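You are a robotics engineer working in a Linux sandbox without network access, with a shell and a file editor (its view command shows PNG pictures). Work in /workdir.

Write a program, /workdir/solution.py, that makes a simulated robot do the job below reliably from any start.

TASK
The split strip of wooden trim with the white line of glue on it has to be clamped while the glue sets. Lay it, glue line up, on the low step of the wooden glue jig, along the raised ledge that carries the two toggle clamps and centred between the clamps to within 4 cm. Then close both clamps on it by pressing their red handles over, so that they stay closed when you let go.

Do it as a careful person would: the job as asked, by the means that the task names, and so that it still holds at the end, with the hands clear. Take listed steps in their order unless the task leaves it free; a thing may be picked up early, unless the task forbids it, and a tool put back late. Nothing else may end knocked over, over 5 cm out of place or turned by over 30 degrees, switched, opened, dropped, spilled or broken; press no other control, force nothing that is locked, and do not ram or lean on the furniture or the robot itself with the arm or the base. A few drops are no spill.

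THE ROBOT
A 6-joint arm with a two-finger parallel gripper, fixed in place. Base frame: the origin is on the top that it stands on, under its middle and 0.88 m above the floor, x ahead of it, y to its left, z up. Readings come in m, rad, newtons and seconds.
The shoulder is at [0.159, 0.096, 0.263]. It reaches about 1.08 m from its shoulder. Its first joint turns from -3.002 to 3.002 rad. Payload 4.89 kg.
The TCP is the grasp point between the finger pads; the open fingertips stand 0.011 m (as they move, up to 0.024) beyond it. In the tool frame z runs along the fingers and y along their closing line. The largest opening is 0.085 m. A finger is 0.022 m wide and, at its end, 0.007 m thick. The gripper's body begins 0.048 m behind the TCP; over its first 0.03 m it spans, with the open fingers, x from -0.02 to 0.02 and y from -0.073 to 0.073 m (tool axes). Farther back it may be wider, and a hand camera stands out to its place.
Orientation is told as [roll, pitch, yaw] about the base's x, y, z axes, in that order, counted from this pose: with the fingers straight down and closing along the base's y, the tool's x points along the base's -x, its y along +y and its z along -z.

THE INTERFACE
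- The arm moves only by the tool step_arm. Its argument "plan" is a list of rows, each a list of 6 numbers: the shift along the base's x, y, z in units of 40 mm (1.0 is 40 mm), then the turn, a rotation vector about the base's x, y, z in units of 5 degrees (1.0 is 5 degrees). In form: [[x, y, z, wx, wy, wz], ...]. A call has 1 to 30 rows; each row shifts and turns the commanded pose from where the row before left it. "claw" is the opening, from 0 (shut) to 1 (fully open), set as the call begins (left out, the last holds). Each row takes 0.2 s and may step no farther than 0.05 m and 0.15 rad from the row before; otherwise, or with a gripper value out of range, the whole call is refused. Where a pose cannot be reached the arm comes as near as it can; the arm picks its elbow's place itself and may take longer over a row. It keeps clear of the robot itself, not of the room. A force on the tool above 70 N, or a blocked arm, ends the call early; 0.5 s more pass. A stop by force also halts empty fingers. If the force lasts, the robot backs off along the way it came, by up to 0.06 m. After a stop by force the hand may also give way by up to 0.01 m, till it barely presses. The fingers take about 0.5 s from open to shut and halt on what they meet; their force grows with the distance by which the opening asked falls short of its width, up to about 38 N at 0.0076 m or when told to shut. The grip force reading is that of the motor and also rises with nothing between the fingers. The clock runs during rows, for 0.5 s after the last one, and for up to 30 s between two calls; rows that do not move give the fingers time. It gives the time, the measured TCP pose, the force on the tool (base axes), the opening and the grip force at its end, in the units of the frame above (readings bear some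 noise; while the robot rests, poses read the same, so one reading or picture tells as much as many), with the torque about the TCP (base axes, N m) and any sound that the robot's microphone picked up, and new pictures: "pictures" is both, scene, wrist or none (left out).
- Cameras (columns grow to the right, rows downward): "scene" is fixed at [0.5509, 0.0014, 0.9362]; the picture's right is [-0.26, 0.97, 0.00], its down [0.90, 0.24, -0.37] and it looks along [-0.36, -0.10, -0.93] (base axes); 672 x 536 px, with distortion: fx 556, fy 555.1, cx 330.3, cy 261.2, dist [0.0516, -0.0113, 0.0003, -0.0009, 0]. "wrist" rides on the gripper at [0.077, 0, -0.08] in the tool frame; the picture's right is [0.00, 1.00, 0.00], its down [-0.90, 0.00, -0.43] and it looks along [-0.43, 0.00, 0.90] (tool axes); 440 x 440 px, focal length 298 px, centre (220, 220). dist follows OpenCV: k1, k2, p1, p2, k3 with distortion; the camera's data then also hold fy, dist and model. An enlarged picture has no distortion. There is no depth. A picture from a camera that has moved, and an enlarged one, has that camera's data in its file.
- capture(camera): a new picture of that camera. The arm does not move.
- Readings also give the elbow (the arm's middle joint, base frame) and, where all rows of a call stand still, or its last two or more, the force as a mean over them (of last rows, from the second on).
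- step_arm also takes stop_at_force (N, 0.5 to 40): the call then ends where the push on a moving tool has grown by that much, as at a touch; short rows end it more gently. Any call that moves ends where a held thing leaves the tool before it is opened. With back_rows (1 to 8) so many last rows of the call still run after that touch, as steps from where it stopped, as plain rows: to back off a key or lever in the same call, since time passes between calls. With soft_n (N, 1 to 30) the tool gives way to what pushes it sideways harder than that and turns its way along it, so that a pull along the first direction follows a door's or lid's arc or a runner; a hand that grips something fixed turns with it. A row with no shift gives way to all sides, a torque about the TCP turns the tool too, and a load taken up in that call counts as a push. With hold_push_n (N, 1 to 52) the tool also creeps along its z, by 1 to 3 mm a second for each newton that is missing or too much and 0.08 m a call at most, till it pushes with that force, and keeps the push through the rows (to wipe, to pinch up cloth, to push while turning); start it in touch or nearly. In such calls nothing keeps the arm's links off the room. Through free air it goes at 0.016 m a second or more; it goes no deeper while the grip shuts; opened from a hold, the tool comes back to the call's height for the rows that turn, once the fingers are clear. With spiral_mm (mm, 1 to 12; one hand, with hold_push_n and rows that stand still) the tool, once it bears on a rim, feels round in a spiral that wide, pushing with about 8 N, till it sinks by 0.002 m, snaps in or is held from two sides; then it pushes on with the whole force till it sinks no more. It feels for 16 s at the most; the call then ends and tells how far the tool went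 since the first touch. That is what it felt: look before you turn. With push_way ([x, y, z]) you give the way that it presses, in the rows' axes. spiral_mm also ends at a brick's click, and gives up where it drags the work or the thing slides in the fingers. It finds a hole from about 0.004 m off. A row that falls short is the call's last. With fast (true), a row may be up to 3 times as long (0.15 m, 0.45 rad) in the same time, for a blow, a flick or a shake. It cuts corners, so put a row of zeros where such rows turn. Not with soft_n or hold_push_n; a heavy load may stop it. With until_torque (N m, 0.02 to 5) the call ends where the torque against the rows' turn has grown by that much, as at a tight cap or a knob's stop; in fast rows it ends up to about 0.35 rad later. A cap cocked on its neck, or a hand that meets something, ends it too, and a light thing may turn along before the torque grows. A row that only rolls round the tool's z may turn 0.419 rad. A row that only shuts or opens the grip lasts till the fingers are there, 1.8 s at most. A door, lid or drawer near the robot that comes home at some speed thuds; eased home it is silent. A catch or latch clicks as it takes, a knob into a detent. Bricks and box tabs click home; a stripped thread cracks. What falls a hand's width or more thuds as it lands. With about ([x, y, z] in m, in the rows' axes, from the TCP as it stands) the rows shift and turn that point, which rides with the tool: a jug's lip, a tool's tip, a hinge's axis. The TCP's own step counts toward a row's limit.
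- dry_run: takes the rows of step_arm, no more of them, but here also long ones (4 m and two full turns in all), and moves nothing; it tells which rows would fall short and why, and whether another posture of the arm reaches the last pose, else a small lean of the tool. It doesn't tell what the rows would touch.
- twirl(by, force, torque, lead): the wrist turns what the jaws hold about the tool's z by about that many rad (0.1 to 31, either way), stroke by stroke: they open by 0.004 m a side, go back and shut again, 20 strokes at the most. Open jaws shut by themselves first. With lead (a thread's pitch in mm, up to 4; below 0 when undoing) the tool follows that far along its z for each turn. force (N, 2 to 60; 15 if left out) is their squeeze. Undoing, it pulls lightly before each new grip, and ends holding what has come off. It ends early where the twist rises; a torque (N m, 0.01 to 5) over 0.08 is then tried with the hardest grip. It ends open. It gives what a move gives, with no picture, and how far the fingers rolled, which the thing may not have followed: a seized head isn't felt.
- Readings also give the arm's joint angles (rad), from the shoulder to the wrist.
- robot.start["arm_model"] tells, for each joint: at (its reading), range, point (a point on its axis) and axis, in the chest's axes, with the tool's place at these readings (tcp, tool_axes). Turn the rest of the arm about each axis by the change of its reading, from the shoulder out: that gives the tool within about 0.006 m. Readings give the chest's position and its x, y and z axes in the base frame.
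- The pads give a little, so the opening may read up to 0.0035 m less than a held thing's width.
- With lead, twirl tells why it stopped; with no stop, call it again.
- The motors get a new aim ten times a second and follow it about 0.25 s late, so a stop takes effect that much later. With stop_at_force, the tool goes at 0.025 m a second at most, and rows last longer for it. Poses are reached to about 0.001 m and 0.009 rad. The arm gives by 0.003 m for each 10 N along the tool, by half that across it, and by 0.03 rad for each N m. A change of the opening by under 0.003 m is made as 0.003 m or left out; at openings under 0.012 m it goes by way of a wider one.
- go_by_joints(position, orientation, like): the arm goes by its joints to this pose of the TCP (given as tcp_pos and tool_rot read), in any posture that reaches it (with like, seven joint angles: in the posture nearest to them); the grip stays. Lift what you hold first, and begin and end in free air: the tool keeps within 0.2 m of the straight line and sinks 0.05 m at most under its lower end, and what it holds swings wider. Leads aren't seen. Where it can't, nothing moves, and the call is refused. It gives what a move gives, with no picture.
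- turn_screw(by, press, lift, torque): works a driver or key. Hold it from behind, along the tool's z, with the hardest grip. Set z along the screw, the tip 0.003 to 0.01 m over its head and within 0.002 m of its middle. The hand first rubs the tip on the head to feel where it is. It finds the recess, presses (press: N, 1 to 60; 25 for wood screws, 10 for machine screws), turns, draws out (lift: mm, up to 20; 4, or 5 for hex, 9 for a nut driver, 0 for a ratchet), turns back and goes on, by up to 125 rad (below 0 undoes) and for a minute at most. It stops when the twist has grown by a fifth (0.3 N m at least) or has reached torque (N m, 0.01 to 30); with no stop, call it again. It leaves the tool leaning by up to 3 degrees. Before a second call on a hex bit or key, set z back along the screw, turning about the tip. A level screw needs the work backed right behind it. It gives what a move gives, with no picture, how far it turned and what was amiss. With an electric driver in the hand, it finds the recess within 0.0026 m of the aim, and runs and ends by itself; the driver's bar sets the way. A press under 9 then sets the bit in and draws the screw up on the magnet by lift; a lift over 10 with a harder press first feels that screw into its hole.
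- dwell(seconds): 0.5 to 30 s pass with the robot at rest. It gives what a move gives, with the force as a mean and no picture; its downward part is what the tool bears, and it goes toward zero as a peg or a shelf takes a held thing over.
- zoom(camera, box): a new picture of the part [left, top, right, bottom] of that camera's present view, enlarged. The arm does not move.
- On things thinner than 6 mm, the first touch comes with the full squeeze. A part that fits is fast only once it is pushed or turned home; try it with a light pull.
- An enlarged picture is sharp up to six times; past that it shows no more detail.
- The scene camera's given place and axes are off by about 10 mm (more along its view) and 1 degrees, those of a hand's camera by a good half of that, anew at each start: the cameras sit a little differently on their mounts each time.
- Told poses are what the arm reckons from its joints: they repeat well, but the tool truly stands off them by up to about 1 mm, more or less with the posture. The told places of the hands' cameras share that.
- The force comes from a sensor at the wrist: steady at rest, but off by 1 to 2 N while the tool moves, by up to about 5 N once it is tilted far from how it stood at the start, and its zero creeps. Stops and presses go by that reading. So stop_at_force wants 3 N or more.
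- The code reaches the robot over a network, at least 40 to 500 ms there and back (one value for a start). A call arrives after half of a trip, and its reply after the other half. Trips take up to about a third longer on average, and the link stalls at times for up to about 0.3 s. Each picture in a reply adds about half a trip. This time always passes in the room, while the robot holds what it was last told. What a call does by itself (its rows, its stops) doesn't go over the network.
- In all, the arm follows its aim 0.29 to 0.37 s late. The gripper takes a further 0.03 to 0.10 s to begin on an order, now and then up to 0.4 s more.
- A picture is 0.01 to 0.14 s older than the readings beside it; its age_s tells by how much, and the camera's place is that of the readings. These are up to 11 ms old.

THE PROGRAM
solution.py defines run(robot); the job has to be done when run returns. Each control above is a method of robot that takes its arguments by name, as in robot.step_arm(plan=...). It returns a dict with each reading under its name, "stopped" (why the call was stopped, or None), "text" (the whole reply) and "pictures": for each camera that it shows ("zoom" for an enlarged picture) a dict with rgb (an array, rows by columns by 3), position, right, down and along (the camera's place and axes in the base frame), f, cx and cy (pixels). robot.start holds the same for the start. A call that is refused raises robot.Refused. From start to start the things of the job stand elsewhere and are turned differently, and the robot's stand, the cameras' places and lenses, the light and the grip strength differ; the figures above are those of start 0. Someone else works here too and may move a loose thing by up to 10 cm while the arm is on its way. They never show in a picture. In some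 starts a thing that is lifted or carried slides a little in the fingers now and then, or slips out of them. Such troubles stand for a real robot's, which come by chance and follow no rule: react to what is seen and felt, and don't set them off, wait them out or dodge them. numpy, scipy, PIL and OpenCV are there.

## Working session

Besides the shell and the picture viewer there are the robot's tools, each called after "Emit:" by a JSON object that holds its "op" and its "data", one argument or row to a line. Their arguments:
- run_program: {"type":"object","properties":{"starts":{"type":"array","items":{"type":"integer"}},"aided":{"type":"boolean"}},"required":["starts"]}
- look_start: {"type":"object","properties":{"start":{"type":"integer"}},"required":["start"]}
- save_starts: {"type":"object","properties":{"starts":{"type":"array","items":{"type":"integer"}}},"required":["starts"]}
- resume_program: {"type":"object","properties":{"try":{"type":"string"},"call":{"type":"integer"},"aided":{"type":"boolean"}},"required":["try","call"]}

Start 0 reads:
time_s: 0.0
tcp_pos: [0.4417, -0.1995, 0.3162]
tool_rot: [-0.002, 0.0, 0.002]
ft_force: [0.0, 0.0, 0.0]
moment: [0.0, 0.0, 0.0]
finger_gap: 0.0851
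finger_force: 0.1
joint angles: [-0.798, -0.147, 0.0, 2.042, 1.897, 1.573, -0.798]
elbow: [0.022, 0.0491, 0.683]
chest position: [-0.0001, 0.0001, 0.2629]
chest axes: [[1.0, 0.0004, 0.0], [-0.0004, 1.0, 0.0], [0.0, 0.0, 1.0]]
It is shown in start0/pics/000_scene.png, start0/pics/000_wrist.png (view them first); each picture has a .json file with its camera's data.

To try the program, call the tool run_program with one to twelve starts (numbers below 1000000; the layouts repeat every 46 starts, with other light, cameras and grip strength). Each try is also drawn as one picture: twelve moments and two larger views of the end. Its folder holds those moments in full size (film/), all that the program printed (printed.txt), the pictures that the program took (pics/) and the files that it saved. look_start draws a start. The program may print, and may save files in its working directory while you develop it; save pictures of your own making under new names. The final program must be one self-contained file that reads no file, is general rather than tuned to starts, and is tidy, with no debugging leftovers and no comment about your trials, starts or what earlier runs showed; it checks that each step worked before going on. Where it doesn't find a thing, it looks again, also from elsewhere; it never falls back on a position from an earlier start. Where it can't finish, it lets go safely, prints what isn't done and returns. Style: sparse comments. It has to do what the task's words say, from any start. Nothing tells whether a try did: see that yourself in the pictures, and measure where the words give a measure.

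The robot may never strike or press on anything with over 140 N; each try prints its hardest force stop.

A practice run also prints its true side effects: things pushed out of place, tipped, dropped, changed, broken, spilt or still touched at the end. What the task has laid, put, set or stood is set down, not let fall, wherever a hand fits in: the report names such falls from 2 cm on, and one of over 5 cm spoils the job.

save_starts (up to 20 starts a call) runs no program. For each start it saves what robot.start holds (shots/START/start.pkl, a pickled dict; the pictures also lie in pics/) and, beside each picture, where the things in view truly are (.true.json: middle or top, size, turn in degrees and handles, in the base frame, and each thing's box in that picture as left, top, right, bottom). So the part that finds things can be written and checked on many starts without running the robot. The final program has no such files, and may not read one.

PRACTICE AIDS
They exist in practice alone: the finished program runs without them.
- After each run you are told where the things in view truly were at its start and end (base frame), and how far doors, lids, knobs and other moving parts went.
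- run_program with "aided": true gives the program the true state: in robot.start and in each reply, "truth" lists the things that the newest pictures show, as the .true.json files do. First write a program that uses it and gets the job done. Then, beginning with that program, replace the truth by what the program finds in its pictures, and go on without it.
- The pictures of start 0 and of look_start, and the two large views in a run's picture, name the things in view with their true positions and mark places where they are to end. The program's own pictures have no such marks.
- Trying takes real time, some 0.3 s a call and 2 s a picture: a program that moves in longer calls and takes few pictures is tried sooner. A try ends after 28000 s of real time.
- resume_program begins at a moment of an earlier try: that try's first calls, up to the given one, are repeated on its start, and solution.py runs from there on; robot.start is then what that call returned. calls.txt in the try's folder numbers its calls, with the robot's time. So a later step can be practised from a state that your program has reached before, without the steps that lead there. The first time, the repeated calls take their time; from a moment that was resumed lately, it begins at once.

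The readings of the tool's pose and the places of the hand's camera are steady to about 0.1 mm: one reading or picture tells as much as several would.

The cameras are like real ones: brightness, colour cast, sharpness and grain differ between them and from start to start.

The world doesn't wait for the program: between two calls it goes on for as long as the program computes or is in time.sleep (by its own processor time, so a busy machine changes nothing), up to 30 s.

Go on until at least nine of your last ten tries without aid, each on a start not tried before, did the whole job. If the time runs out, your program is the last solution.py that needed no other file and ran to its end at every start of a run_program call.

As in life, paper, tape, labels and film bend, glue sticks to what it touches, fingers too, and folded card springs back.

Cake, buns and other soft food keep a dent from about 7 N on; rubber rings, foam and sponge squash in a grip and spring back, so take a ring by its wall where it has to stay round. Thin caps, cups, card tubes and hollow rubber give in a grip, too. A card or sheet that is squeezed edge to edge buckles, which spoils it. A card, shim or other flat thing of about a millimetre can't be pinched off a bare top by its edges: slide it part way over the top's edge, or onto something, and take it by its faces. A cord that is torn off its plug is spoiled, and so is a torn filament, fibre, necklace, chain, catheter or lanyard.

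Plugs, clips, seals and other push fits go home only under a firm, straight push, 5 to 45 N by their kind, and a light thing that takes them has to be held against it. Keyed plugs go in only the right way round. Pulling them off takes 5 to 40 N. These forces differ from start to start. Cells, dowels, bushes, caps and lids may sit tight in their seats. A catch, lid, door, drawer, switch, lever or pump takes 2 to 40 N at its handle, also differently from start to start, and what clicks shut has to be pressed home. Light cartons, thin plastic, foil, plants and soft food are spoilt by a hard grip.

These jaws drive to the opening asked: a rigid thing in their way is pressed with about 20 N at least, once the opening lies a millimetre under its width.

```bash
cd /workdir; ls -laR . | head -50; cat start0/pics/*.json
```

```text
.:
total 16
drwxr-xr-x  4 agent agent 4096 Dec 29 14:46 .
drwxr-xr-x 22 root  root  4096 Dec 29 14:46 ..
drwxr-xr-x  2 agent agent 4096 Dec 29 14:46 pics
drwxr-xr-x  3 agent agent 4096 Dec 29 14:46 start0

./pics:
total 8
drwxr-xr-x 2 agent agent 4096 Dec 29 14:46 .
drwxr-xr-x 4 agent agent 4096 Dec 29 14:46 ..

./start0:
total 12
drwxr-xr-x 3 agent agent 4096 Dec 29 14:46 .
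drwxr-xr-x 4 agent agent 4096 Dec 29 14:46 ..
drwxr-xr-x 2 agent agent 4096 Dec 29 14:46 pics

./start0/pics:
total 752
drwxr-xr-x 2 agent agent   4096 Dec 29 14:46 .
drwxr-xr-x 3 agent agent   4096 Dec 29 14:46 ..
-rw-r--r-- 1 agent agent    276 Jan  1  1970 000_scene.json
-rw-r--r-- 1 agent agent 473020 Jan  1  1970 000_scene.png
-rw-r--r-- 1 agent agent    194 Jan  1  1970 000_wrist.json
-rw-r--r-- 1 agent agent 277361 Jan  1  1970 000_wrist.png
{"position": [0.5509, 0.0014, 0.9362], "right": [-0.2597, 0.9657, 0.0], "down": [0.897, 0.2412, -0.3704], "along": [-0.3577, -0.0962, -0.9289], "f": 556.0, "cx": 330.3, "cy": 261.2, "fy": 555.1, "dist": [0.0516, -0.0113, 0.0003, -0.0009, 0], "model": "radial", "age_s": 0.106}{"position": [0.3647, -0.1999, 0.3964], "right": [0.0, 1.0, -0.0018], "down": [0.9031, 0.0007, 0.4294], "along": [0.4294, -0.0016, -0.9031], "f": 297.7, "cx": 220.0, "cy": 220.0, "age_s": 0.099}
```

View /workdir/start0/pics/000_scene.png

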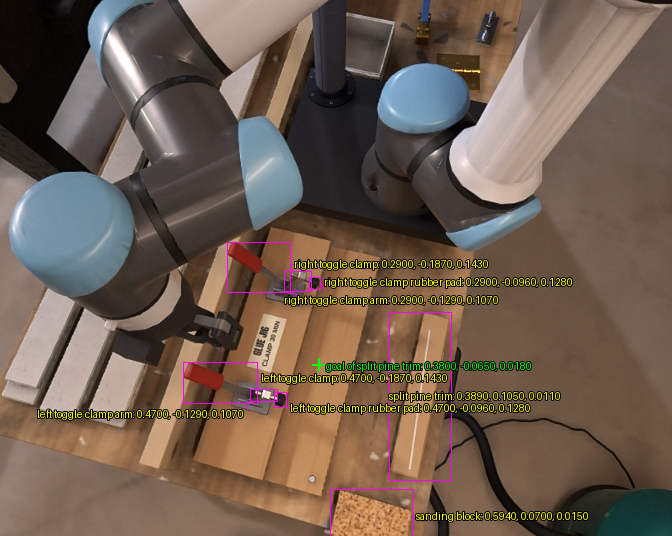

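View /workdir/start0/pics/000_wrist.png

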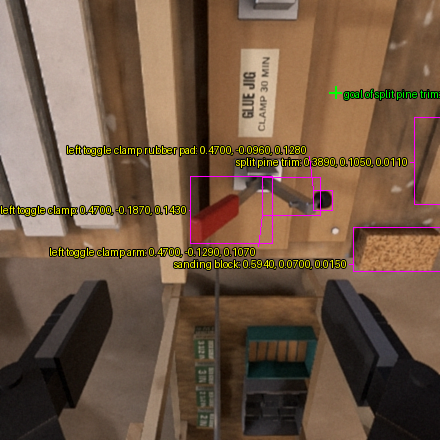

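Emit:
{"op": "save_starts", "data": {
  "starts": [0,1,2,3,4,5,6,7,8,9,10,11,12,13,14,15,16,17,18,19]
}}

```text
shots/0: start.pkl, pics/000_scene.true.json, pics/000_wrist.true.json
shots/1: start.pkl, pics/000_scene.true.json, pics/000_wrist.true.json
shots/2: start.pkl, pics/000_scene.true.json, pics/000_wrist.true.json
shots/3: start.pkl, pics/000_scene.true.json, pics/000_wrist.true.json
shots/4: start.pkl, pics/000_scene.true.json, pics/000_wrist.true.json
shots/5: start.pkl, pics/000_scene.true.json, pics/000_wrist.true.json
shots/6: start.pkl, pics/000_scene.true.json, pics/000_wrist.true.json
shots/7: start.pkl, pics/000_scene.true.json, pics/000_wrist.true.json
shots/8: start.pkl, pics/000_scene.true.json, pics/000_wrist.true.json
shots/9: start.pkl, pics/000_scene.true.json, pics/000_wrist.true.json
shots/10: start.pkl, pics/000_scene.true.json, pics/000_wrist.true.json
shots/11: start.pkl, pics/000_scene.true.json, pics/000_wrist.true.json
shots/12: start.pkl, pics/000_scene.true.json, pics/000_wrist.true.json
shots/13: start.pkl, pics/000_scene.true.json, pics/000_wrist.true.json
shots/14: start.pkl, pics/000_scene.true.json, pics/000_wrist.true.json
shots/15: start.pkl, pics/000_scene.true.json, pics/000_wrist.true.json
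shots/16: start.pkl, pics/000_scene.true.json, pics/000_wrist.true.json
shots/17: start.pkl, pics/000_scene.true.json, pics/000_wrist.true.json
shots/18: start.pkl, pics/000_scene.true.json, pics/000_wrist.true.json
shots/19: start.pkl, pics/000_scene.true.json, pics/000_wrist.true.json
```

```bash
cd /workdir; ls -R shots | head -30; cat shots/0/pics/*.true.json; nproc; free -g; python3 -c "import cv2, scipy, numpy, sys; print(cv2.__version__, scipy.__version__, numpy.__version__, sys.version)"; pip list 2>/dev/null
```

```text
shots:
0
1
10
11
12
13
14
15
16
17
18
19
2
3
4
5
6
7
8
9

shots/0:
pics
start.pkl

shots/0/pics:
000_scene.json
000_scene.png
000_scene.true.json
{"time_s": 0.0, "things": [{"name": "split pine trim", "centre": [0.389, 0.105, 0.011], "size": [0.26, 0.044, 0.022], "yaw": 180.0, "tilt": 0, "foot_top_z": [0.0, 0.022], "box": [389, 312, 451, 480]}, {"name": "glue jig bed", "top": [0.38, -0.065, 0.018], "size": [0.3, 0.06], "yaw": -180.0}, {"name": "left toggle clamp", "centre": [0.47, -0.187, 0.143], "handles": [[0.47, -0.203, 0.171]], "moves": "turns", "axis": [-1.0, 0.0, 0.0], "pivot": [0.47, -0.145, 0.066], "now": -80.0, "shut_open": [-80.0, 0.0], "box": [183, 362, 257, 403]}, {"name": "right toggle clamp", "centre": [0.29, -0.187, 0.143], "handles": [[0.29, -0.203, 0.171]], "moves": "turns", "axis": [-1.0, 0.0, 0.0], "pivot": [0.29, -0.145, 0.066], "now": -80.0, "shut_open": [-80.0, 0.0], "box": [227, 242, 290, 292]}, {"name": "left toggle clamp rubber pad", "centre": [0.47, -0.096, 0.128], "moves": "slides", "axis": [0.0, -0.94, 0.35], "now": -0.0, "shut_open": [0.0, 0.007], "box": [274, 392, 286, 407]}, {"name": "left toggle clamp arm", "centre": [0.47, -0.129, 0.107], "moves": "turns", "axis": [-1.0, 0.0, 0.0], "pivot": [0.47, -0.145, 0.066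], "now": -69.4, "shut_open": [-75.0, 4.0], "box": [250, 389, 277, 401]}, {"name": "right toggle clamp rubber pad", "centre": [0.29, -0.096, 0.128], "moves": "slides", "axis": [0.0, -0.94, 0.35], "now": -0.0, "shut_open": [0.0, 0.007], "box": [309, 277, 320, 289]}, {"name": "right toggle clamp arm", "centre": [0.29, -0.129, 0.107], "moves": "turns", "axis": [-1.0, 0.0, 0.0], "pivot": [0.29, -0.145, 0.066], "now": -69.4, "shut_open": [-75.0, 4.0], "box": [284, 271, 311, 291]}, {"name": "sanding block", "centre": [0.594, 0.07, 0.015], "size": [0.11, 0.062, 0.03], "yaw": 90.0, "tilt": 0, "foot_top_z": [0.0, 0.03], "box": [330, 489, 412, 539]}]}{"time_s": 0.0, "things": [{"name": "split pine trim", "centre": [0.389, 0.105, 0.011], "size": [0.26, 0.044, 0.022], "yaw": 180.0, "tilt": 0, "foot_top_z": [0.0, 0.022], "box": [414, 117, 440, 204]}, {"name": "glue jig bed", "top": [0.38, -0.065, 0.018], "size": [0.3, 0.06], "yaw": -180.0}, {"name": "left toggle clamp", "centre": [0.47, -0.187, 0.143], "handles": [[0.47, -0.203, 0.171]], "moves": "turns", "axis": [-1.0, 0.0, 0.0], "pivot": [0.47, -0.145, 0.066], "now": -80.0, "shut_open": [-80.0, 0.0], "box": [190, 176, 272, 243]}, {"name": "right toggle clamp", "centre": [0.29, -0.187, 0.143], "handles": [[0.29, -0.203, 0.171]], "moves": "turns", "axis": [-1.0, 0.0, 0.0], "pivot": [0.29, -0.145, 0.066], "now": -80.0, "shut_open": [-80.0, 0.0]}, {"name": "left toggle clamp rubber pad", "centre": [0.47, -0.096, 0.128], "moves": "slides", "axis": [0.0, -0.94, 0.35], "now": -0.0, "shut_open": [0.0, 0.007], "box": [313, 190, 332, 210]}, {"name": "left toggle clamp arm", "centre": [0.47, -0.129, 0.107], "moves": "turns", "axis": [-1.0, 0.0, 0.0], "pivot": [0.47, -0.145, 0.066], "now": -69.4, "shut_open": [-75.0, 4.0], "box": [262, 177, 320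, 215]}, {"name": "right toggle clamp rubber pad", "centre": [0.29, -0.096, 0.128], "moves": "slides", "axis": [0.0, -0.94, 0.35], "now": -0.0, "shut_open": [0.0, 0.007]}, {"name": "right toggle clamp arm", "centre": [0.29, -0.129, 0.107], "moves": "turns", "axis": [-1.0, 0.0, 0.0], "pivot": [0.29, -0.145, 0.066], "now": -69.4, "shut_open": [-75.0, 4.0]}, {"name": "sanding block", "centre": [0.594, 0.07, 0.015], "size": [0.11, 0.062, 0.03], "yaw": 90.0, "tilt": 0, "foot_top_z": [0.0, 0.03], "box": [353, 227, 440, 271]}]}2
               total        used        free      shared  buff/cache   available
Mem:               3           0           3           0           0           3
Swap:              0           0           0
4.12.0 1.16.1 2.3.5 3.13.15 (main, Aug  5 2026, 12:25:43) [GCC 15.3.0]
```

Emit:
{"op": "save_starts", "data": {
  "starts": [20,21,22,23,24,25,26,27,28,29,30,31,32,33,34,35,36,37,38,39]
}}

```text
shots/20: start.pkl, pics/000_scene.true.json, pics/000_wrist.true.json
shots/21: start.pkl, pics/000_scene.true.json, pics/000_wrist.true.json
shots/22: start.pkl, pics/000_scene.true.json, pics/000_wrist.true.json
shots/23: start.pkl, pics/000_scene.true.json, pics/000_wrist.true.json
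shots/24: start.pkl, pics/000_scene.true.json, pics/000_wrist.true.json
shots/25: start.pkl, pics/000_scene.true.json, pics/000_wrist.true.json
shots/26: start.pkl, pics/000_scene.true.json, pics/000_wrist.true.json
shots/27: start.pkl, pics/000_scene.true.json, pics/000_wrist.true.json
shots/28: start.pkl, pics/000_scene.true.json, pics/000_wrist.true.json
shots/29: start.pkl, pics/000_scene.true.json, pics/000_wrist.true.json
shots/30: start.pkl, pics/000_scene.true.json, pics/000_wrist.true.json
shots/31: start.pkl, pics/000_scene.true.json, pics/000_wrist.true.json
shots/32: start.pkl, pics/000_scene.true.json, pics/000_wrist.true.json
shots/33: start.pkl, pics/000_scene.true.json, pics/000_wrist.true.json
shots/34: start.pkl, pics/000_scene.true.json, pics/000_wrist.true.json
shots/35: start.pkl, pics/000_scene.true.json, pics/000_wrist.true.json
shots/36: start.pkl, pics/000_scene.true.json, pics/000_wrist.true.json
shots/37: start.pkl, pics/000_scene.true.json, pics/000_wrist.true.json
shots/38: start.pkl, pics/000_scene.true.json, pics/000_wrist.true.json
shots/39: start.pkl, pics/000_scene.true.json, pics/000_wrist.true.json
```

```bash
cd /workdir; cat > summ.py <<'E'
import json,pickle,sys,glob,os
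import numpy as np
for s in sorted(int(x) for x in os.listdir('shots')):
    st=pickle.load(open(f'shots/{s}/start.pkl','rb'))
    T={}
    for c in ('scene','wrist'):
        for t in json.load(open(f'shots/{s}/pics/000_{c}.true.json'))['things']:
            T.setdefault(t['name'],t)
    print(s,'tcp',st['tcp_pos'],st['tool_rot'],'cam',np.round(st['pictures']['scene']['position'],2))
    for n,t in T.items():
        if 'pad' in n or 'arm' in n: continue
        print('   ',n,{k:v for k,v in t.items() if k in('centre','top','size','yaw','pivot','axis','handles','now')})
E
python3 summ.py | head -150; python3 -c "
import pickle
st=pickle.load(open('/workdir/shots/0/start.pkl','rb'))
for k,v in st.items():
    if k!='pictures': print(k,repr(v))
for k,v in st['pictures'].items(): print(k,{a:(b if a!='rgb' else b.shape) for a,b in v.items()})
"
```

```text
0 tcp [0.4417, -0.1995, 0.3162] [-0.002, 0.0, 0.002] cam [0.55 0.   0.94]
    split pine trim {'centre': [0.389, 0.105, 0.011], 'size': [0.26, 0.044, 0.022], 'yaw': 180.0}
    glue jig bed {'top': [0.38, -0.065, 0.018], 'size': [0.3, 0.06], 'yaw': -180.0}
    left toggle clamp {'centre': [0.47, -0.187, 0.143], 'handles': [[0.47, -0.203, 0.171]], 'axis': [-1.0, 0.0, 0.0], 'pivot': [0.47, -0.145, 0.066], 'now': -80.0}
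    right toggle clamp {'centre': [0.29, -0.187, 0.143], 'handles': [[0.29, -0.203, 0.171]], 'axis': [-1.0, 0.0, 0.0], 'pivot': [0.29, -0.145, 0.066], 'now': -80.0}
    sanding block {'centre': [0.594, 0.07, 0.015], 'size': [0.11, 0.062, 0.03], 'yaw': 90.0}
1 tcp [0.3833, -0.3845, 0.3871] [0.0, 0.0, 0.001] cam [ 0.55 -0.23  1.02]
    split pine trim {'centre': [0.248, 0.09, 0.011], 'size': [0.26, 0.044, 0.022], 'yaw': 25.0}
    glue jig bed {'top': [0.43, -0.065, 0.018], 'size': [0.3, 0.06], 'yaw': -180.0}
    left toggle clamp {'centre': [0.52, -0.187, 0.143], 'handles': [[0.52, -0.203, 0.171]], 'axis': [-1.0, 0.0, 0.0], 'pivot': [0.52, -0.145, 0.066], 'now': -80.0}
    right toggle clamp {'centre': [0.34, -0.187, 0.143], 'handles': [[0.34, -0.203, 0.171]], 'axis': [-1.0, 0.0, 0.0], 'pivot': [0.34, -0.145, 0.066], 'now': -80.0}
2 tcp [0.5967, -0.1975, 0.3158] [0.0, 0.0, 0.002] cam [0.71 0.19 1.26]
    split pine trim {'centre': [0.258, 0.035, 0.011], 'size': [0.26, 0.044, 0.022], 'yaw': 34.0}
    glue jig bed {'top': [0.43, -0.115, 0.018], 'size': [0.3, 0.06], 'yaw': -180.0}
    left toggle clamp {'centre': [0.52, -0.237, 0.143], 'handles': [[0.52, -0.253, 0.171]], 'axis': [-1.0, 0.0, 0.0], 'pivot': [0.52, -0.195, 0.066], 'now': -80.0}
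    right toggle clamp {'centre': [0.34, -0.237, 0.143], 'handles': [[0.34, -0.253, 0.171]], 'axis': [-1.0, 0.0, 0.0], 'pivot': [0.34, -0.195, 0.066], 'now': -80.0}
    sanding block {'centre': [0.643, 0.02, 0.015], 'size': [0.11, 0.062, 0.03], 'yaw': 90.0}
3 tcp [0.4787, -0.2901, 0.3976] [-0.002, 0.0, 0.0] cam [0.58 0.06 0.92]
    split pine trim {'centre': [0.38, 0.031, 0.011], 'size': [0.26, 0.044, 0.022], 'yaw': 160.0}
    glue jig bed {'top': [0.43, -0.115, 0.018], 'size': [0.3, 0.06], 'yaw': -180.0}
    left toggle clamp {'centre': [0.52, -0.237, 0.143], 'handles': [[0.52, -0.253, 0.171]], 'axis': [-1.0, 0.0, 0.0], 'pivot': [0.52, -0.195, 0.066], 'now': -80.0}
    right toggle clamp {'centre': [0.34, -0.237, 0.143], 'handles': [[0.34, -0.253, 0.171]], 'axis': [-1.0, 0.0, 0.0], 'pivot': [0.34, -0.195, 0.066], 'now': -80.0}
4 tcp [0.4057, -0.2738, 0.3871] [0.0, 0.0, 0.002] cam [0.4  0.14 0.96]
    split pine trim {'centre': [0.322, 0.105, 0.011], 'size': [0.26, 0.044, 0.022], 'yaw': 164.0}
    glue jig bed {'top': [0.43, -0.065, 0.018], 'size': [0.3, 0.06], 'yaw': -180.0}
    left toggle clamp {'centre': [0.52, -0.187, 0.143], 'handles': [[0.52, -0.203, 0.171]], 'axis': [-1.0, 0.0, 0.0], 'pivot': [0.52, -0.145, 0.066], 'now': -80.0}
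    right toggle clamp {'centre': [0.34, -0.187, 0.143], 'handles': [[0.34, -0.203, 0.171]], 'axis': [-1.0, 0.0, 0.0], 'pivot': [0.34, -0.145, 0.066], 'now': -80.0}
5 tcp [0.2405, -0.3833, 0.3468] [0.0, 0.0, 0.0] cam [ 0.46 -0.25  1.  ]
    split pine trim {'centre': [0.281, 0.032, 0.011], 'size': [0.26, 0.044, 0.022], 'yaw': 6.0}
    glue jig bed {'top': [0.43, -0.065, 0.018], 'size': [0.3, 0.06], 'yaw': -180.0}
    left toggle clamp {'centre': [0.52, -0.187, 0.143], 'handles': [[0.52, -0.203, 0.171]], 'axis': [-1.0, 0.0, 0.0], 'pivot': [0.52, -0.145, 0.066], 'now': -80.0}
    right toggle clamp {'centre': [0.34, -0.187, 0.143], 'handles': [[0.34, -0.203, 0.171]], 'axis': [-1.0, 0.0, 0.0], 'pivot': [0.34, -0.145, 0.066], 'now': -80.0}
6 tcp [0.4313, -0.1202, 0.3916] [0.0, 0.0, 0.0] cam [0.08 0.09 0.92]
    split pine trim {'centre': [0.422, 0.069, 0.011], 'size': [0.26, 0.044, 0.022], 'yaw': 168.0}
    glue jig bed {'top': [0.43, -0.065, 0.018], 'size': [0.3, 0.06], 'yaw': -180.0}
    left toggle clamp {'centre': [0.52, -0.187, 0.143], 'handles': [[0.52, -0.203, 0.171]], 'axis': [-1.0, 0.0, 0.0], 'pivot': [0.52, -0.145, 0.066], 'now': -80.0}
    right toggle clamp {'centre': [0.34, -0.187, 0.143], 'handles': [[0.34, -0.203, 0.171]], 'axis': [-1.0, 0.0, 0.0], 'pivot': [0.34, -0.145, 0.066], 'now': -80.0}
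7 tcp [0.537, -0.2148, 0.4024] [0.0, 0.0, 0.002] cam [ 0.39 -0.01  0.98]
    split pine trim {'centre': [0.268, 0.07, 0.011], 'size': [0.26, 0.044, 0.022], 'yaw': 156.0}
    glue jig bed {'top': [0.43, -0.065, 0.018], 'size': [0.3, 0.06], 'yaw': -180.0}
    left toggle clamp {'centre': [0.52, -0.187, 0.143], 'handles': [[0.52, -0.203, 0.171]], 'axis': [-1.0, 0.0, 0.0], 'pivot': [0.52, -0.145, 0.066], 'now': -80.0}
    right toggle clamp {'centre': [0.34, -0.187, 0.143], 'handles': [[0.34, -0.203, 0.171]], 'axis': [-1.0, 0.0, 0.0], 'pivot': [0.34, -0.145, 0.066], 'now': -80.0}
8 tcp [0.5862, -0.0198, 0.3455] [0.0, -0.002, 0.0] cam [0.4  0.18 0.97]
    split pine trim {'centre': [0.243, 0.218, 0.011], 'size': [0.26, 0.044, 0.022], 'yaw': -126.0}
    glue jig bed {'top': [0.35, 0.187, 0.018], 'size': [0.3, 0.06], 'yaw': -135.0}
    left toggle clamp {'centre': [0.5, 0.165, 0.143], 'handles': [[0.511, 0.154, 0.171]], 'axis': [-0.71, -0.71, 0.0], 'pivot': [0.47, 0.194, 0.066], 'now': -80.0}
    right toggle clamp {'centre': [0.373, 0.037, 0.143], 'handles': [[0.384, 0.026, 0.171]], 'axis': [-0.71, -0.71, 0.0], 'pivot': [0.343, 0.067, 0.066], 'now': -80.0}
9 tcp [0.535, 0.1595, 0.3655] [0.0, -0.002, 0.0] cam [ 0.31 -0.12  0.98]
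    split pine trim {'centre': [0.431, 0.045, 0.011], 'size': [0.26, 0.044, 0.022], 'yaw': 0.0}
    glue jig bed {'top': [0.43, -0.115, 0.018], 'size': [0.3, 0.06], 'yaw': -180.0}
    left toggle clamp {'centre': [0.52, -0.237, 0.143], 'handles': [[0.52, -0.253, 0.171]], 'axis': [-1.0, 0.0, 0.0], 'pivot': [0.52, -0.195, 0.066], 'now': -80.0}
    right toggle clamp {'centre': [0.34, -0.237, 0.143], 'handles': [[0.34, -0.253, 0.171]], 'axis': [-1.0, 0.0, 0.0], 'pivot': [0.34, -0.195, 0.066], 'now': -80.0}
    sanding block {'centre': [0.647, 0.02, 0.015], 'size': [0.11, 0.062, 0.03], 'yaw': 90.0}
10 tcp [0.3503, -0.4805, 0.3846] [0.0, 0.0, 0.0] cam [ 0.45 -0.31  1.03]
    split pine trim {'centre': [0.285, 0.056, 0.011], 'size': [0.26, 0.044, 0.022], 'yaw': 18.0}
    glue jig bed {'top': [0.43, -0.065, 0.018], 'size': [0.3, 0.06], 'yaw': -180.0}
    left toggle clamp {'centre': [0.52, -0.187, 0.143], 'handles': [[0.52, -0.203, 0.171]], 'axis': [-1.0, 0.0, 0.0], 'pivot': [0.52, -0.145, 0.066], 'now': -80.0}
    right toggle clamp {'centre': [0.34, -0.187, 0.143], 'handles': [[0.34, -0.203, 0.171]], 'axis': [-1.0, 0.0, 0.0], 'pivot': [0.34, -0.145, 0.066], 'now': -80.0}
11 tcp [0.2736, -0.3425, 0.3368] [0.002, 0.0, -0.002] cam [ 0.59 -0.17  1.  ]
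    split pine trim {'centre': [0.237, 0.095, 0.011], 'size': [0.26, 0.044, 0.022], 'yaw': 176.0}
    glue jig bed {'top': [0.43, -0.065, 0.018], 'size': [0.3, 0.06], 'yaw': -180.0}
    left toggle clamp {'centre': [0.52, -0.187, 0.143], 'handles': [[0.52, -0.203, 0.171]], 'axis': [-1.0, 0.0, 0.0], 'pivot': [0.52, -0.145, 0.066], 'now': -80.0}
    right toggle clamp {'centre': [0.34, -0.187, 0.143], 'handles': [[0.34, -0.203, 0.171]], 'axis': [-1.0, 0.0, 0.0], 'pivot': [0.34, -0.145, 0.066], 'now': -80.0}
12 tcp [0.4886, -0.2097, 0.3426] [-0.001, 0.0, 0.0] cam [0.33 0.25 0.93]
    split pine trim {'centre': [0.376, 0.094, 0.011], 'size': [0.26, 0.044, 0.022], 'yaw': 159.0}
    glue jig bed {'top': [0.43, -0.065, 0.018], 'size': [0.3, 0.06], 'yaw': -180.0}
    left toggle clamp {'centre': [0.52, -0.187, 0.143], 'handles': [[0.52, -0.203, 0.171]], 'axis': [-1.0, 0.0, 0.0], 'pivot': [0.52, -0.145, 0.066], 'now': -80.0}
    right toggle clamp {'centre': [0.34, -0.187, 0.143], 'handles': [[0.34, -0.203, 0.171]], 'axis': [-1.0, 0.0, 0.0], 'pivot': [0.34, -0.145, 0.066], 'now': -80.0}
    sanding block {'centre': [0.615, 0.045, 0.015], 'size': [0.11, 0.062, 0.03], 'yaw': 90.0}
13 tcp [0.6042, 0.2311, 0.3735] [0.0, 0.0, 0.0] cam [ 0.37 -0.2   0.99]
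    split pine trim {'centre': [0.382, 0.08, 0.011], 'size': [0.26, 0.044, 0.022], 'yaw': 160.0}
    glue jig bed {'top': [0.43, -0.065, 0.018], 'size': [0.3, 0.06], 'yaw': -180.0}
    left toggle clamp {'centre': [0.52, -0.187, 0.143], 'handles': [[0.52, -0.203, 0.171]], 'axis': [-1.0, 0.0, 0.0], 'pivot': [0.52, -0.145, 0.066], 'now': -80.0}
    right toggle clamp {'centre': [0.34, -0.187, 0.143], 'handles': [[0.34, -0.203, 0.171]], 'axis': [-1.0, 0.0, 0.0], 'pivot': [0.34, -0.145, 0.066], 'now': -80.0}
    sanding block {'centre': [0.615, 0.046, 0.015], 'size': [0.11, 0.062, 0.03], 'yaw': 90.0}
14 tcp [0.4334, -0.281, 0.3882] [-0.001, 0.0, 0.002] cam [ 0.58 -0.01  1.29]
    split pine trim {'centre': [0.36, 0.075, 0.011], 'size': [0.26, 0.044, 0.022], 'yaw': 180.0}
    glue jig bed {'top': [0.38, -0.115, 0.018], 'size': [0.3, 0.06], 'yaw': -180.0}
    left toggle clamp {'centre': [0.47, -0.237, 0.143], 'handles': [[0.47, -0.253, 0.171]], 'axis': [-1.0, 0.0, 0.0], 'pivot': [0.47, -0.195, 0.066], 'now': -80.0}
    right toggle clamp {'centre': [0.29, -0.237, 0.143], 'handles': [[0.29, -0.253, 0.171]], 'axis': [-1.0, 0.0, 0.0], 'pivot': [0.29, -0.195, 0.066], 'now': -80.0}
15 tcp [0.584, 0.1345, 0.3301] [0.0, 0.0, 0.0] cam [ 0.29 -0.19  0.96]
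    split pine trim {'centre': [0.366, 0.093, 0.011], 'size': [0.26, 0.044, 0.022], 'yaw': -166.0}
    glue jig bed {'top': [0.43, -0.065, 0.018], 'size': [0.3, 0.06], 'yaw': -180.0}
    left toggle clamp {'centre': [0.52, -0.187, 0.143], 'handles': [[0.52, -0.203, 0.171]], 'axis': [-1.0, 0.0, 0.0], 'pivot': [0.52, -0.145, 0.066], 'now': -80.0}
    right toggle clamp {'centre': [0.34, -0.187, 0.143], 'handles': [[0.34, -0.203, 0.171]], 'axis': [-1.0, 0.0, 0.0], 'pivot': [0.34, -0.145, 0.066], 'now': -80.0}
    sanding block {'centre': [0.615, 0.092, 0.015], 'size': [0.11, 0.062, 0.03], 'yaw': 90.0}
16 tcp [0.5538, -0.1996, 0.344] [0.0, 0.0, 0.0] cam [0.24 0.24 1.01]
    split pine trim {'centre': [0.213, 0.245, 0.011], 'size': [0.26, 0.044, 0.022], 'yaw': -114.0}
    glue jig bed {'top': [0.35, 0.187, 0.018], 'size': [0.3, 0.06], 'yaw': -135.0}
    left toggle clamp {'centre': [0.5, 0.165, 0.143], 'handles': [[0.511, 0.154, 0.171]], 'axis': [-0.71, -0.71, 0.0], 'pivot': [0.47, 0.194, 0.066], 'now': -80.0}
    right toggle clamp {'centre': [0.373, 0.037, 0.143], 'handles': [[0.384, 0.026, 0.171]], 'axis': [-0.71, -0.71, 0.0], 'pivot': [0.343, 0.067, 0.066], 'now': -80.0}
17 tcp [0.4112, 0.2142, 0.3459] [0.0, 0.0, 0.0] cam [ 0.68 -0.24  1.26]
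    split pine trim {'centre': [0.328, 0.109, 0.011], 'size': [0.26, 0.044, 0.022], 'yaw': 171.0}
    glue jig bed {'top': [0.43, -0.065, 0.018], 'size': [0.3, 0.06], 'yaw': -180.0}
    left toggle clamp {'centre': [0.52, -0.187, 0.143], 'handles': [[0.52, -0.203, 0.171]], 'axis': [-1.0, 0.0, 0.0], 'pivot': [0.52, -0.145, 0.066], 'now': -80.0}
    right toggle clamp {'centre': [0.34, -0.187, 0.143], 'handles': [[0.34, -0.203, 0.171]], 'axis': [-1.0, 0.0, 0.0], 'pivot': [0.34, -0.145, 0.066], 'now': -80.0}
    sanding block {'centre': [0.605, 0.07, 0.015], 'size': [0.11, 0.062, 0.03], 'yaw': 90.0}
18 tcp [0.3118, -0.3177, 0.3944] [-0.002, 0.0, 0.003] cam [ 0.43 -0.09  0.97]
    split pine trim {'centre': [0.414, -0.017, 0.011], 'size': [0.26, 0.044, 0.022], 'yaw': 6.0}
    glue jig bed {'top': [0.43, -0.115, 0.018], 'size': [0.3, 0.06], 'yaw': -180.0}
    left toggle clamp {'centre': [0.52, -0.237, 0.143], 'handles': [[0.52, -0.253, 0.171]], 'axis': [-1.0, 0.0, 0.0], 'pivot': [0.52, -0.195, 0.066], 'now': -80.0}
    right toggle clamp {'centre': [0.34, -0.237, 0.143], 'handles': [[0.34, -0.253, 0.171]], 'axis': [-1.0, 0.0, 0.0], 'pivot': [0.34, -0.195, 0.066], 'now': -80.0}
19 tcp [0.4006, -0.3354, 0.4031] [0.0, 0.0, 0.0] cam [ 0.48 -0.14  1.  ]
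    split pine trim {'centre': [0.33, 0.124, 0.011], 'size': [0.26, 0.044, 0.022], 'yaw': 176.0}
    glue jig bed {'top': [0.43, -0.065, 0.018], 'size': [0.3, 0.06], 'yaw': -180.0}
    left toggle clamp {'centre': [0.52, -0.187, 0.143], 'handles': [[0.52, -0.203, 0.171]], 'axis': [-1.0, 0.0, 0.0], 'pivot': [0.52, -0.145, 0.066], 'now': -80.0}
    right toggle clamp {'centre': [0.34, -0.187, 0.143], 'handles': [[0.34, -0.203, 0.171]], 'axis': [-1.0, 0.0, 0.0], 'pivot': [0.34, -0.145, 0.066], 'now': -80.0}
20 tcp [0.4519, -0.1154, 0.3368] [0.0, 0.0, 0.0] cam [0.53 0.23 0.95]
    split pine trim {'centre': [0.209, 0.231, 0.011], 'size': [0.26, 0.044, 0.022], 'yaw': 44.0}
    glue jig bed {'top': [0.35, 0.187, 0.018], 'size': [0.3, 0.06], 'yaw': -135.0}
    left toggle clamp {'centre': [0.5, 0.165, 0.143], 'handles': [[0.511, 0.154, 0.171]], 'axis': [-0.71, -0.71, 0.0], 'pivot': [0.47, 0.194, 0.066], 'now': -80.0}
    right toggle clamp {'centre': [0.373, 0.037, 0.143], 'handles': [[0.384, 0.026, 0.171]], 'axis': [-0.71, -0.71, 0.0], 'pivot': [0.343, 0.067, 0.066], 'now': -80.0}
21 tcp [0.5433, -0.1091, 0.3516] [0.001, 0.0, 0.0] cam [0.41 0.23 0.92]
    split pine trim {'centre': [0.359, 0.039, 0.011], 'size': [0.26, 0.044, 0.022], 'yaw': -168.0}
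    glue jig bed {'top': [0.43, -0.065, 0.018], 'size': [0.3, 0.06], 'yaw': -180.0}
    left toggle clamp {'centre': [0.52, -0.187, 0.143], 'handles': [[0.52, -0.203, 0.171]], 'axis': [-1.0, 0.0, 0.0], 'pivot': [0.52, -0.145, 0.066], 'now': -80.0}
    right toggle clamp {'centre': [0.34, -0.187, 0.143], 'handles': [[0.34, -0.203, 0.171]], 'axis': [-1.0, 0.0, 0.0], 'pivot': [0.34, -0.145, 0.066], 'now': -80.0}
    sanding block {'centre': [0.64, 0.07, 0.015], 'size': [0.11, 0.062, 0.03], 'yaw': 90.0}
22 tcp [0.617, -0.0591, 0.415] [0.0, -0.002, 0.0] cam [0.37 0.12 0.97]
    split pine trim {'centre': [0.422, 0.08, 0.011], 'size': [0.26, 0.044, 0.022], 'yaw': 5.0}
    glue jig bed {'top': [0.43, -0.065, 0.018], 'size': [0.3, 0.06], 'yaw': -180.0}
    left toggle clamp {'centre': [0.52, -0.187, 0.143], 'handles': [[0.52, -0.203, 0.171]], 'axis': [-1.0, 0.0, 0.0], 'pivot': [0.52, -0.145, 0.066], 'now': -80.0}
    right toggle clamp {'centre': [0.34, -0.187, 0.143], 'handles': [[0.34, -0.203, 0.171]], 'axis': [-1.0, 0.0, 0.0], 'pivot': [0.34, -0.145, 0.066], 'now': -80.0}
    sanding block {'centre': [0.63, 0.07, 0.015], 'size': [0.11, 0.062, 0.03], 'yaw': 90.0}
23 tcp [0.4752, 0.2394, 0.3744] [0.002, 0.001, 0.001] cam [ 0.35 -0.08  1.  ]
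    split pine trim {'centre': [0.325, 0.056, 0.011], 'size': [0.26, 0.044, 0.022], 'yaw': -164.0}
    glue jig bed {'top': [0.43, -0.065, 0.018], 'size': [0.3, 0.06], 'yaw': -180.0}
    left toggle clamp {'centre': [0.52, -0.187, 0.143], 'handles': [[0.52, -0.203, 0.171]], 'axis': [-1.0, 0.0, 0.0], 'pivot': [0.52, -0.145, 0.066], 'now': -80.0}
    right toggle clamp {'centre': [0.34, -0.187, 0.143], 'handles': [[0.34, -0.203, 0.171]], 'axis': [-1.0, 0.0, 0.0], 'pivot': [0.34, -0.145, 0.066], 'now': -80.0}
    sanding block {'centre': [0.648, 0.07, 0.015], 'size': [0.11, 0.062, 0.03], 'yaw': 90.0}
24 tcp [0.5877, -0.0439, 0.3219] [0.0, 0.002, 0.002] cam [0.2  0.13 0.98]
    split pine trim {'centre': [0.303, 0.133, 0.011], 'size': [0.26, 0.044, 0.022], 'yaw': 180.0}
    glue jig bed {'top': [0.43, -0.065, 0.018], 'size': [0.3, 0.06], 'yaw': -180.0}
    left toggle clamp {'centre': [0.52, -0.187, 0.143], 'handles': [[0.52, -0.203, 0.171]], 'axis': [-1.0, 0.0, 0.0], 'pivot': [0.52, -0.145, 0.066], 'now': -80.0}
    right toggle clamp {'centre': [0.34, -0.187, 0.143], 'handles': [[0.34, -0.203, 0.171]], 'axis': [-1.0, 0.0, 0.0], 'pivot': [0.34, -0.145, 0.066], 'now': -80.0}
    sanding block {'centre': [0.615, 0.046, 0.015], 'size': [0.11, 0.062, 0.03], 'yaw': 90.0}
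25 tcp [0.424, -0.437, 0.3985] [0.0, 0.0, 0.0] cam [ 0.51 -0.15  1.01]
    split pine trim {'centre': [0.35, 0.071, 0.011], 'size': [0.26, 0.044, 0.022], 'yaw': -18.0}
    glue jig bed {'top': [0.43, -0.065, 0.018], 'size': [0.3, 0.06], 'yaw': -180.0}
    left toggle clamp {'centre': [0.52, -0.187, 0.143], 'handles': [[0.52, -0.203, 0.171]], 'axis': [-1.0, 0.0, 0.0], 'pivot': [0.52, -0.145, 0.066], 'now': -80.0}
    right toggle clamp {'centre': [0.34, -0.187, 0.143], 'handles': [[0.34, -0.203, 0.171]], 'axis': [-1.0, 0.0, 0.0], 'pivot': [0.34, -0.145, 0.066], 'now': -80.0}
26 tcp [0.4341, 0.1341, 0.3241] [0.0, 0.0, 0.0] cam [ 0.45 -0.27  0.93]
    split pine trim {'centre': [0.287, 0.068, 0.011], 'size': [0.26, 0.044, 0.022], 'yaw': -19.0}
    glue jig bed {'top': [0.43, -0.065, 0.018], 'size': [0.3, 0.06], 'yaw': -180.0}
    left toggle clamp {'centre': [0.52, -0.187, 0.143], 'handles': [[0.52, -0.203, 0.171]], 'axis': [-1.0, 0.0, 0.0], 'pivot': [0.52, -0.145, 0.066], 'now': -80.0}
    right toggle clamp {'centre': [0.34, -0.187, 0.143], 'handles': [[0.34, -0.203, 0.171]], 'axis': [-1.0, 0.0, 0.0], 'pivot': [0.34, -0.145, 0.066], 'now': -80.0}
    sanding block {'centre': [0.631, 0.07, 0.015], 'size': [0.11, 0.062, 0.03], 'yaw': 90.0}
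27 tcp [0.442, -0.1032, 0.3553] [0.0, 0.0, 0.0] cam [ 0.43 -0.08  1.31]
    split pine trim {'centre': [0.329, 0.047, 0.011], 'size': [0.26, 0.044, 0.022], 'yaw': 175.0}
    glue jig bed {'top': [0.43, -0.065, 0.018], 'size': [0.3, 0.06], 'yaw': -180.0}
stopped None
text 'time_s: 0.0\ntcp_pos: [0.4417, -0.1995, 0.3162]\ntool_rot: [-0.002, 0.0, 0.002]\nft_force: [0.0, 0.0, 0.0]\nmoment: [0.0, 0.0, 0.0]\nfinger_gap: 0.0851\nfinger_force: 0.1\njoint angles: [-0.798, -0.147, 0.0, 2.042, 1.897, 1.573, -0.798]\nelbow: [0.022, 0.0491, 0.683]\nchest position: [-0.0001, 0.0001, 0.2629]\nchest axes: [[1.0, 0.0004, 0.0], [-0.0004, 1.0, 0.0], [0.0, 0.0, 1.0]]'
time_s 0.0
tcp_pos [0.4417, -0.1995, 0.3162]
tool_rot [-0.002, 0.0, 0.002]
ft_force [0.0, 0.0, 0.0]
moment [0.0, 0.0, 0.0]
finger_gap 0.0851
finger_force 0.1
joint angles [-0.798, -0.147, 0.0, 2.042, 1.897, 1.573, -0.798]
elbow [0.022, 0.0491, 0.683]
chest position [-0.0001, 0.0001, 0.2629]
chest axes [[1.0, 0.0004, 0.0], [-0.0004, 1.0, 0.0], [0.0, 0.0, 1.0]]
arm_model {'at': [-0.79744, -0.14643, 0.0, 2.04238, 1.89665, 1.57219, -0.79831], 'range': [[-2.96706, 2.96706], [-1.65806, 1.95477], [0.0, 0.0], [0.03491, 2.86234], [-1.15192, 4.76475], [-2.96706, 2.96706], [-3.05433, 3.05433]], 'point': [[0.06, 0.0, 0.0], [0.1588, 0.0964, 0.0], [0.1588, 0.0964, 0.0], [0.0217, 0.0493, 0.4205], [0.2811, -0.2165, 0.2953], [0.372, -0.1278, 0.2953], [0.4418, -0.1995, 0.1953]], 'axis': [[0.0, 0.0, 1.0], [0.7156, 0.6985, 0.0], [0.0, 0.0, 0.0], [0.7156, 0.6985, 0.0], [-0.7156, -0.6985, 0.0], [-0.6985, 0.7156, -0.0006], [-0.0005, -0.0014, -1.0]], 'slides': [False, False, False, False, False, False, False], 'tcp': [0.4417, -0.1997, 0.0533], 'tool_axes': [[-1.0, -0.0008, 0.0005], [-0.0008, 1.0, -0.0014], [-0.0005, -0.0014, -1.0]]}
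scene {'position': array([0.5509, 0.0014, 0.9362]), 'right': array([-0.2597,  0.9657,  0.    ]), 'down': array([ 0.897 ,  0.2412, -0.3704]), 'along': array([-0.3577, -0.0962, -0.9289]), 'f': 556.0, 'cx': 330.3, 'cy': 261.2, 'fy': 555.1, 'dist': array([ 0.0516, -0.0113,  0.0003, -0.0009,  0.    ]), 'model': 'radial', 'age_s': 0.106, 'rgb': (536, 672, 3)}
wrist {'position': array([ 0.3647, -0.1999,  0.3964]), 'right': array([ 0.    ,  1.    , -0.0018]), 'down': array([9.031e-01, 7.000e-04, 4.294e-01]), 'along': array([ 0.4294, -0.0016, -0.9031]), 'f': 297.7, 'cx': 220.0, 'cy': 220.0, 'age_s': 0.099, 'rgb': (440, 440, 3)}Exception ignored on flushing sys.stdout:
BrokenPipeError: [Errno 32] Broken pipe
```

Emit:
{"op": "save_starts", "data": {
  "starts": [40,41,42,43,44,45]
}}

```text
shots/40: start.pkl, pics/000_scene.true.json, pics/000_wrist.true.json
shots/41: start.pkl, pics/000_scene.true.json, pics/000_wrist.true.json
shots/42: start.pkl, pics/000_scene.true.json, pics/000_wrist.true.json
shots/43: start.pkl, pics/000_scene.true.json, pics/000_wrist.true.json
shots/44: start.pkl, pics/000_scene.true.json, pics/000_wrist.true.json
shots/45: start.pkl, pics/000_scene.true.json, pics/000_wrist.true.json
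```

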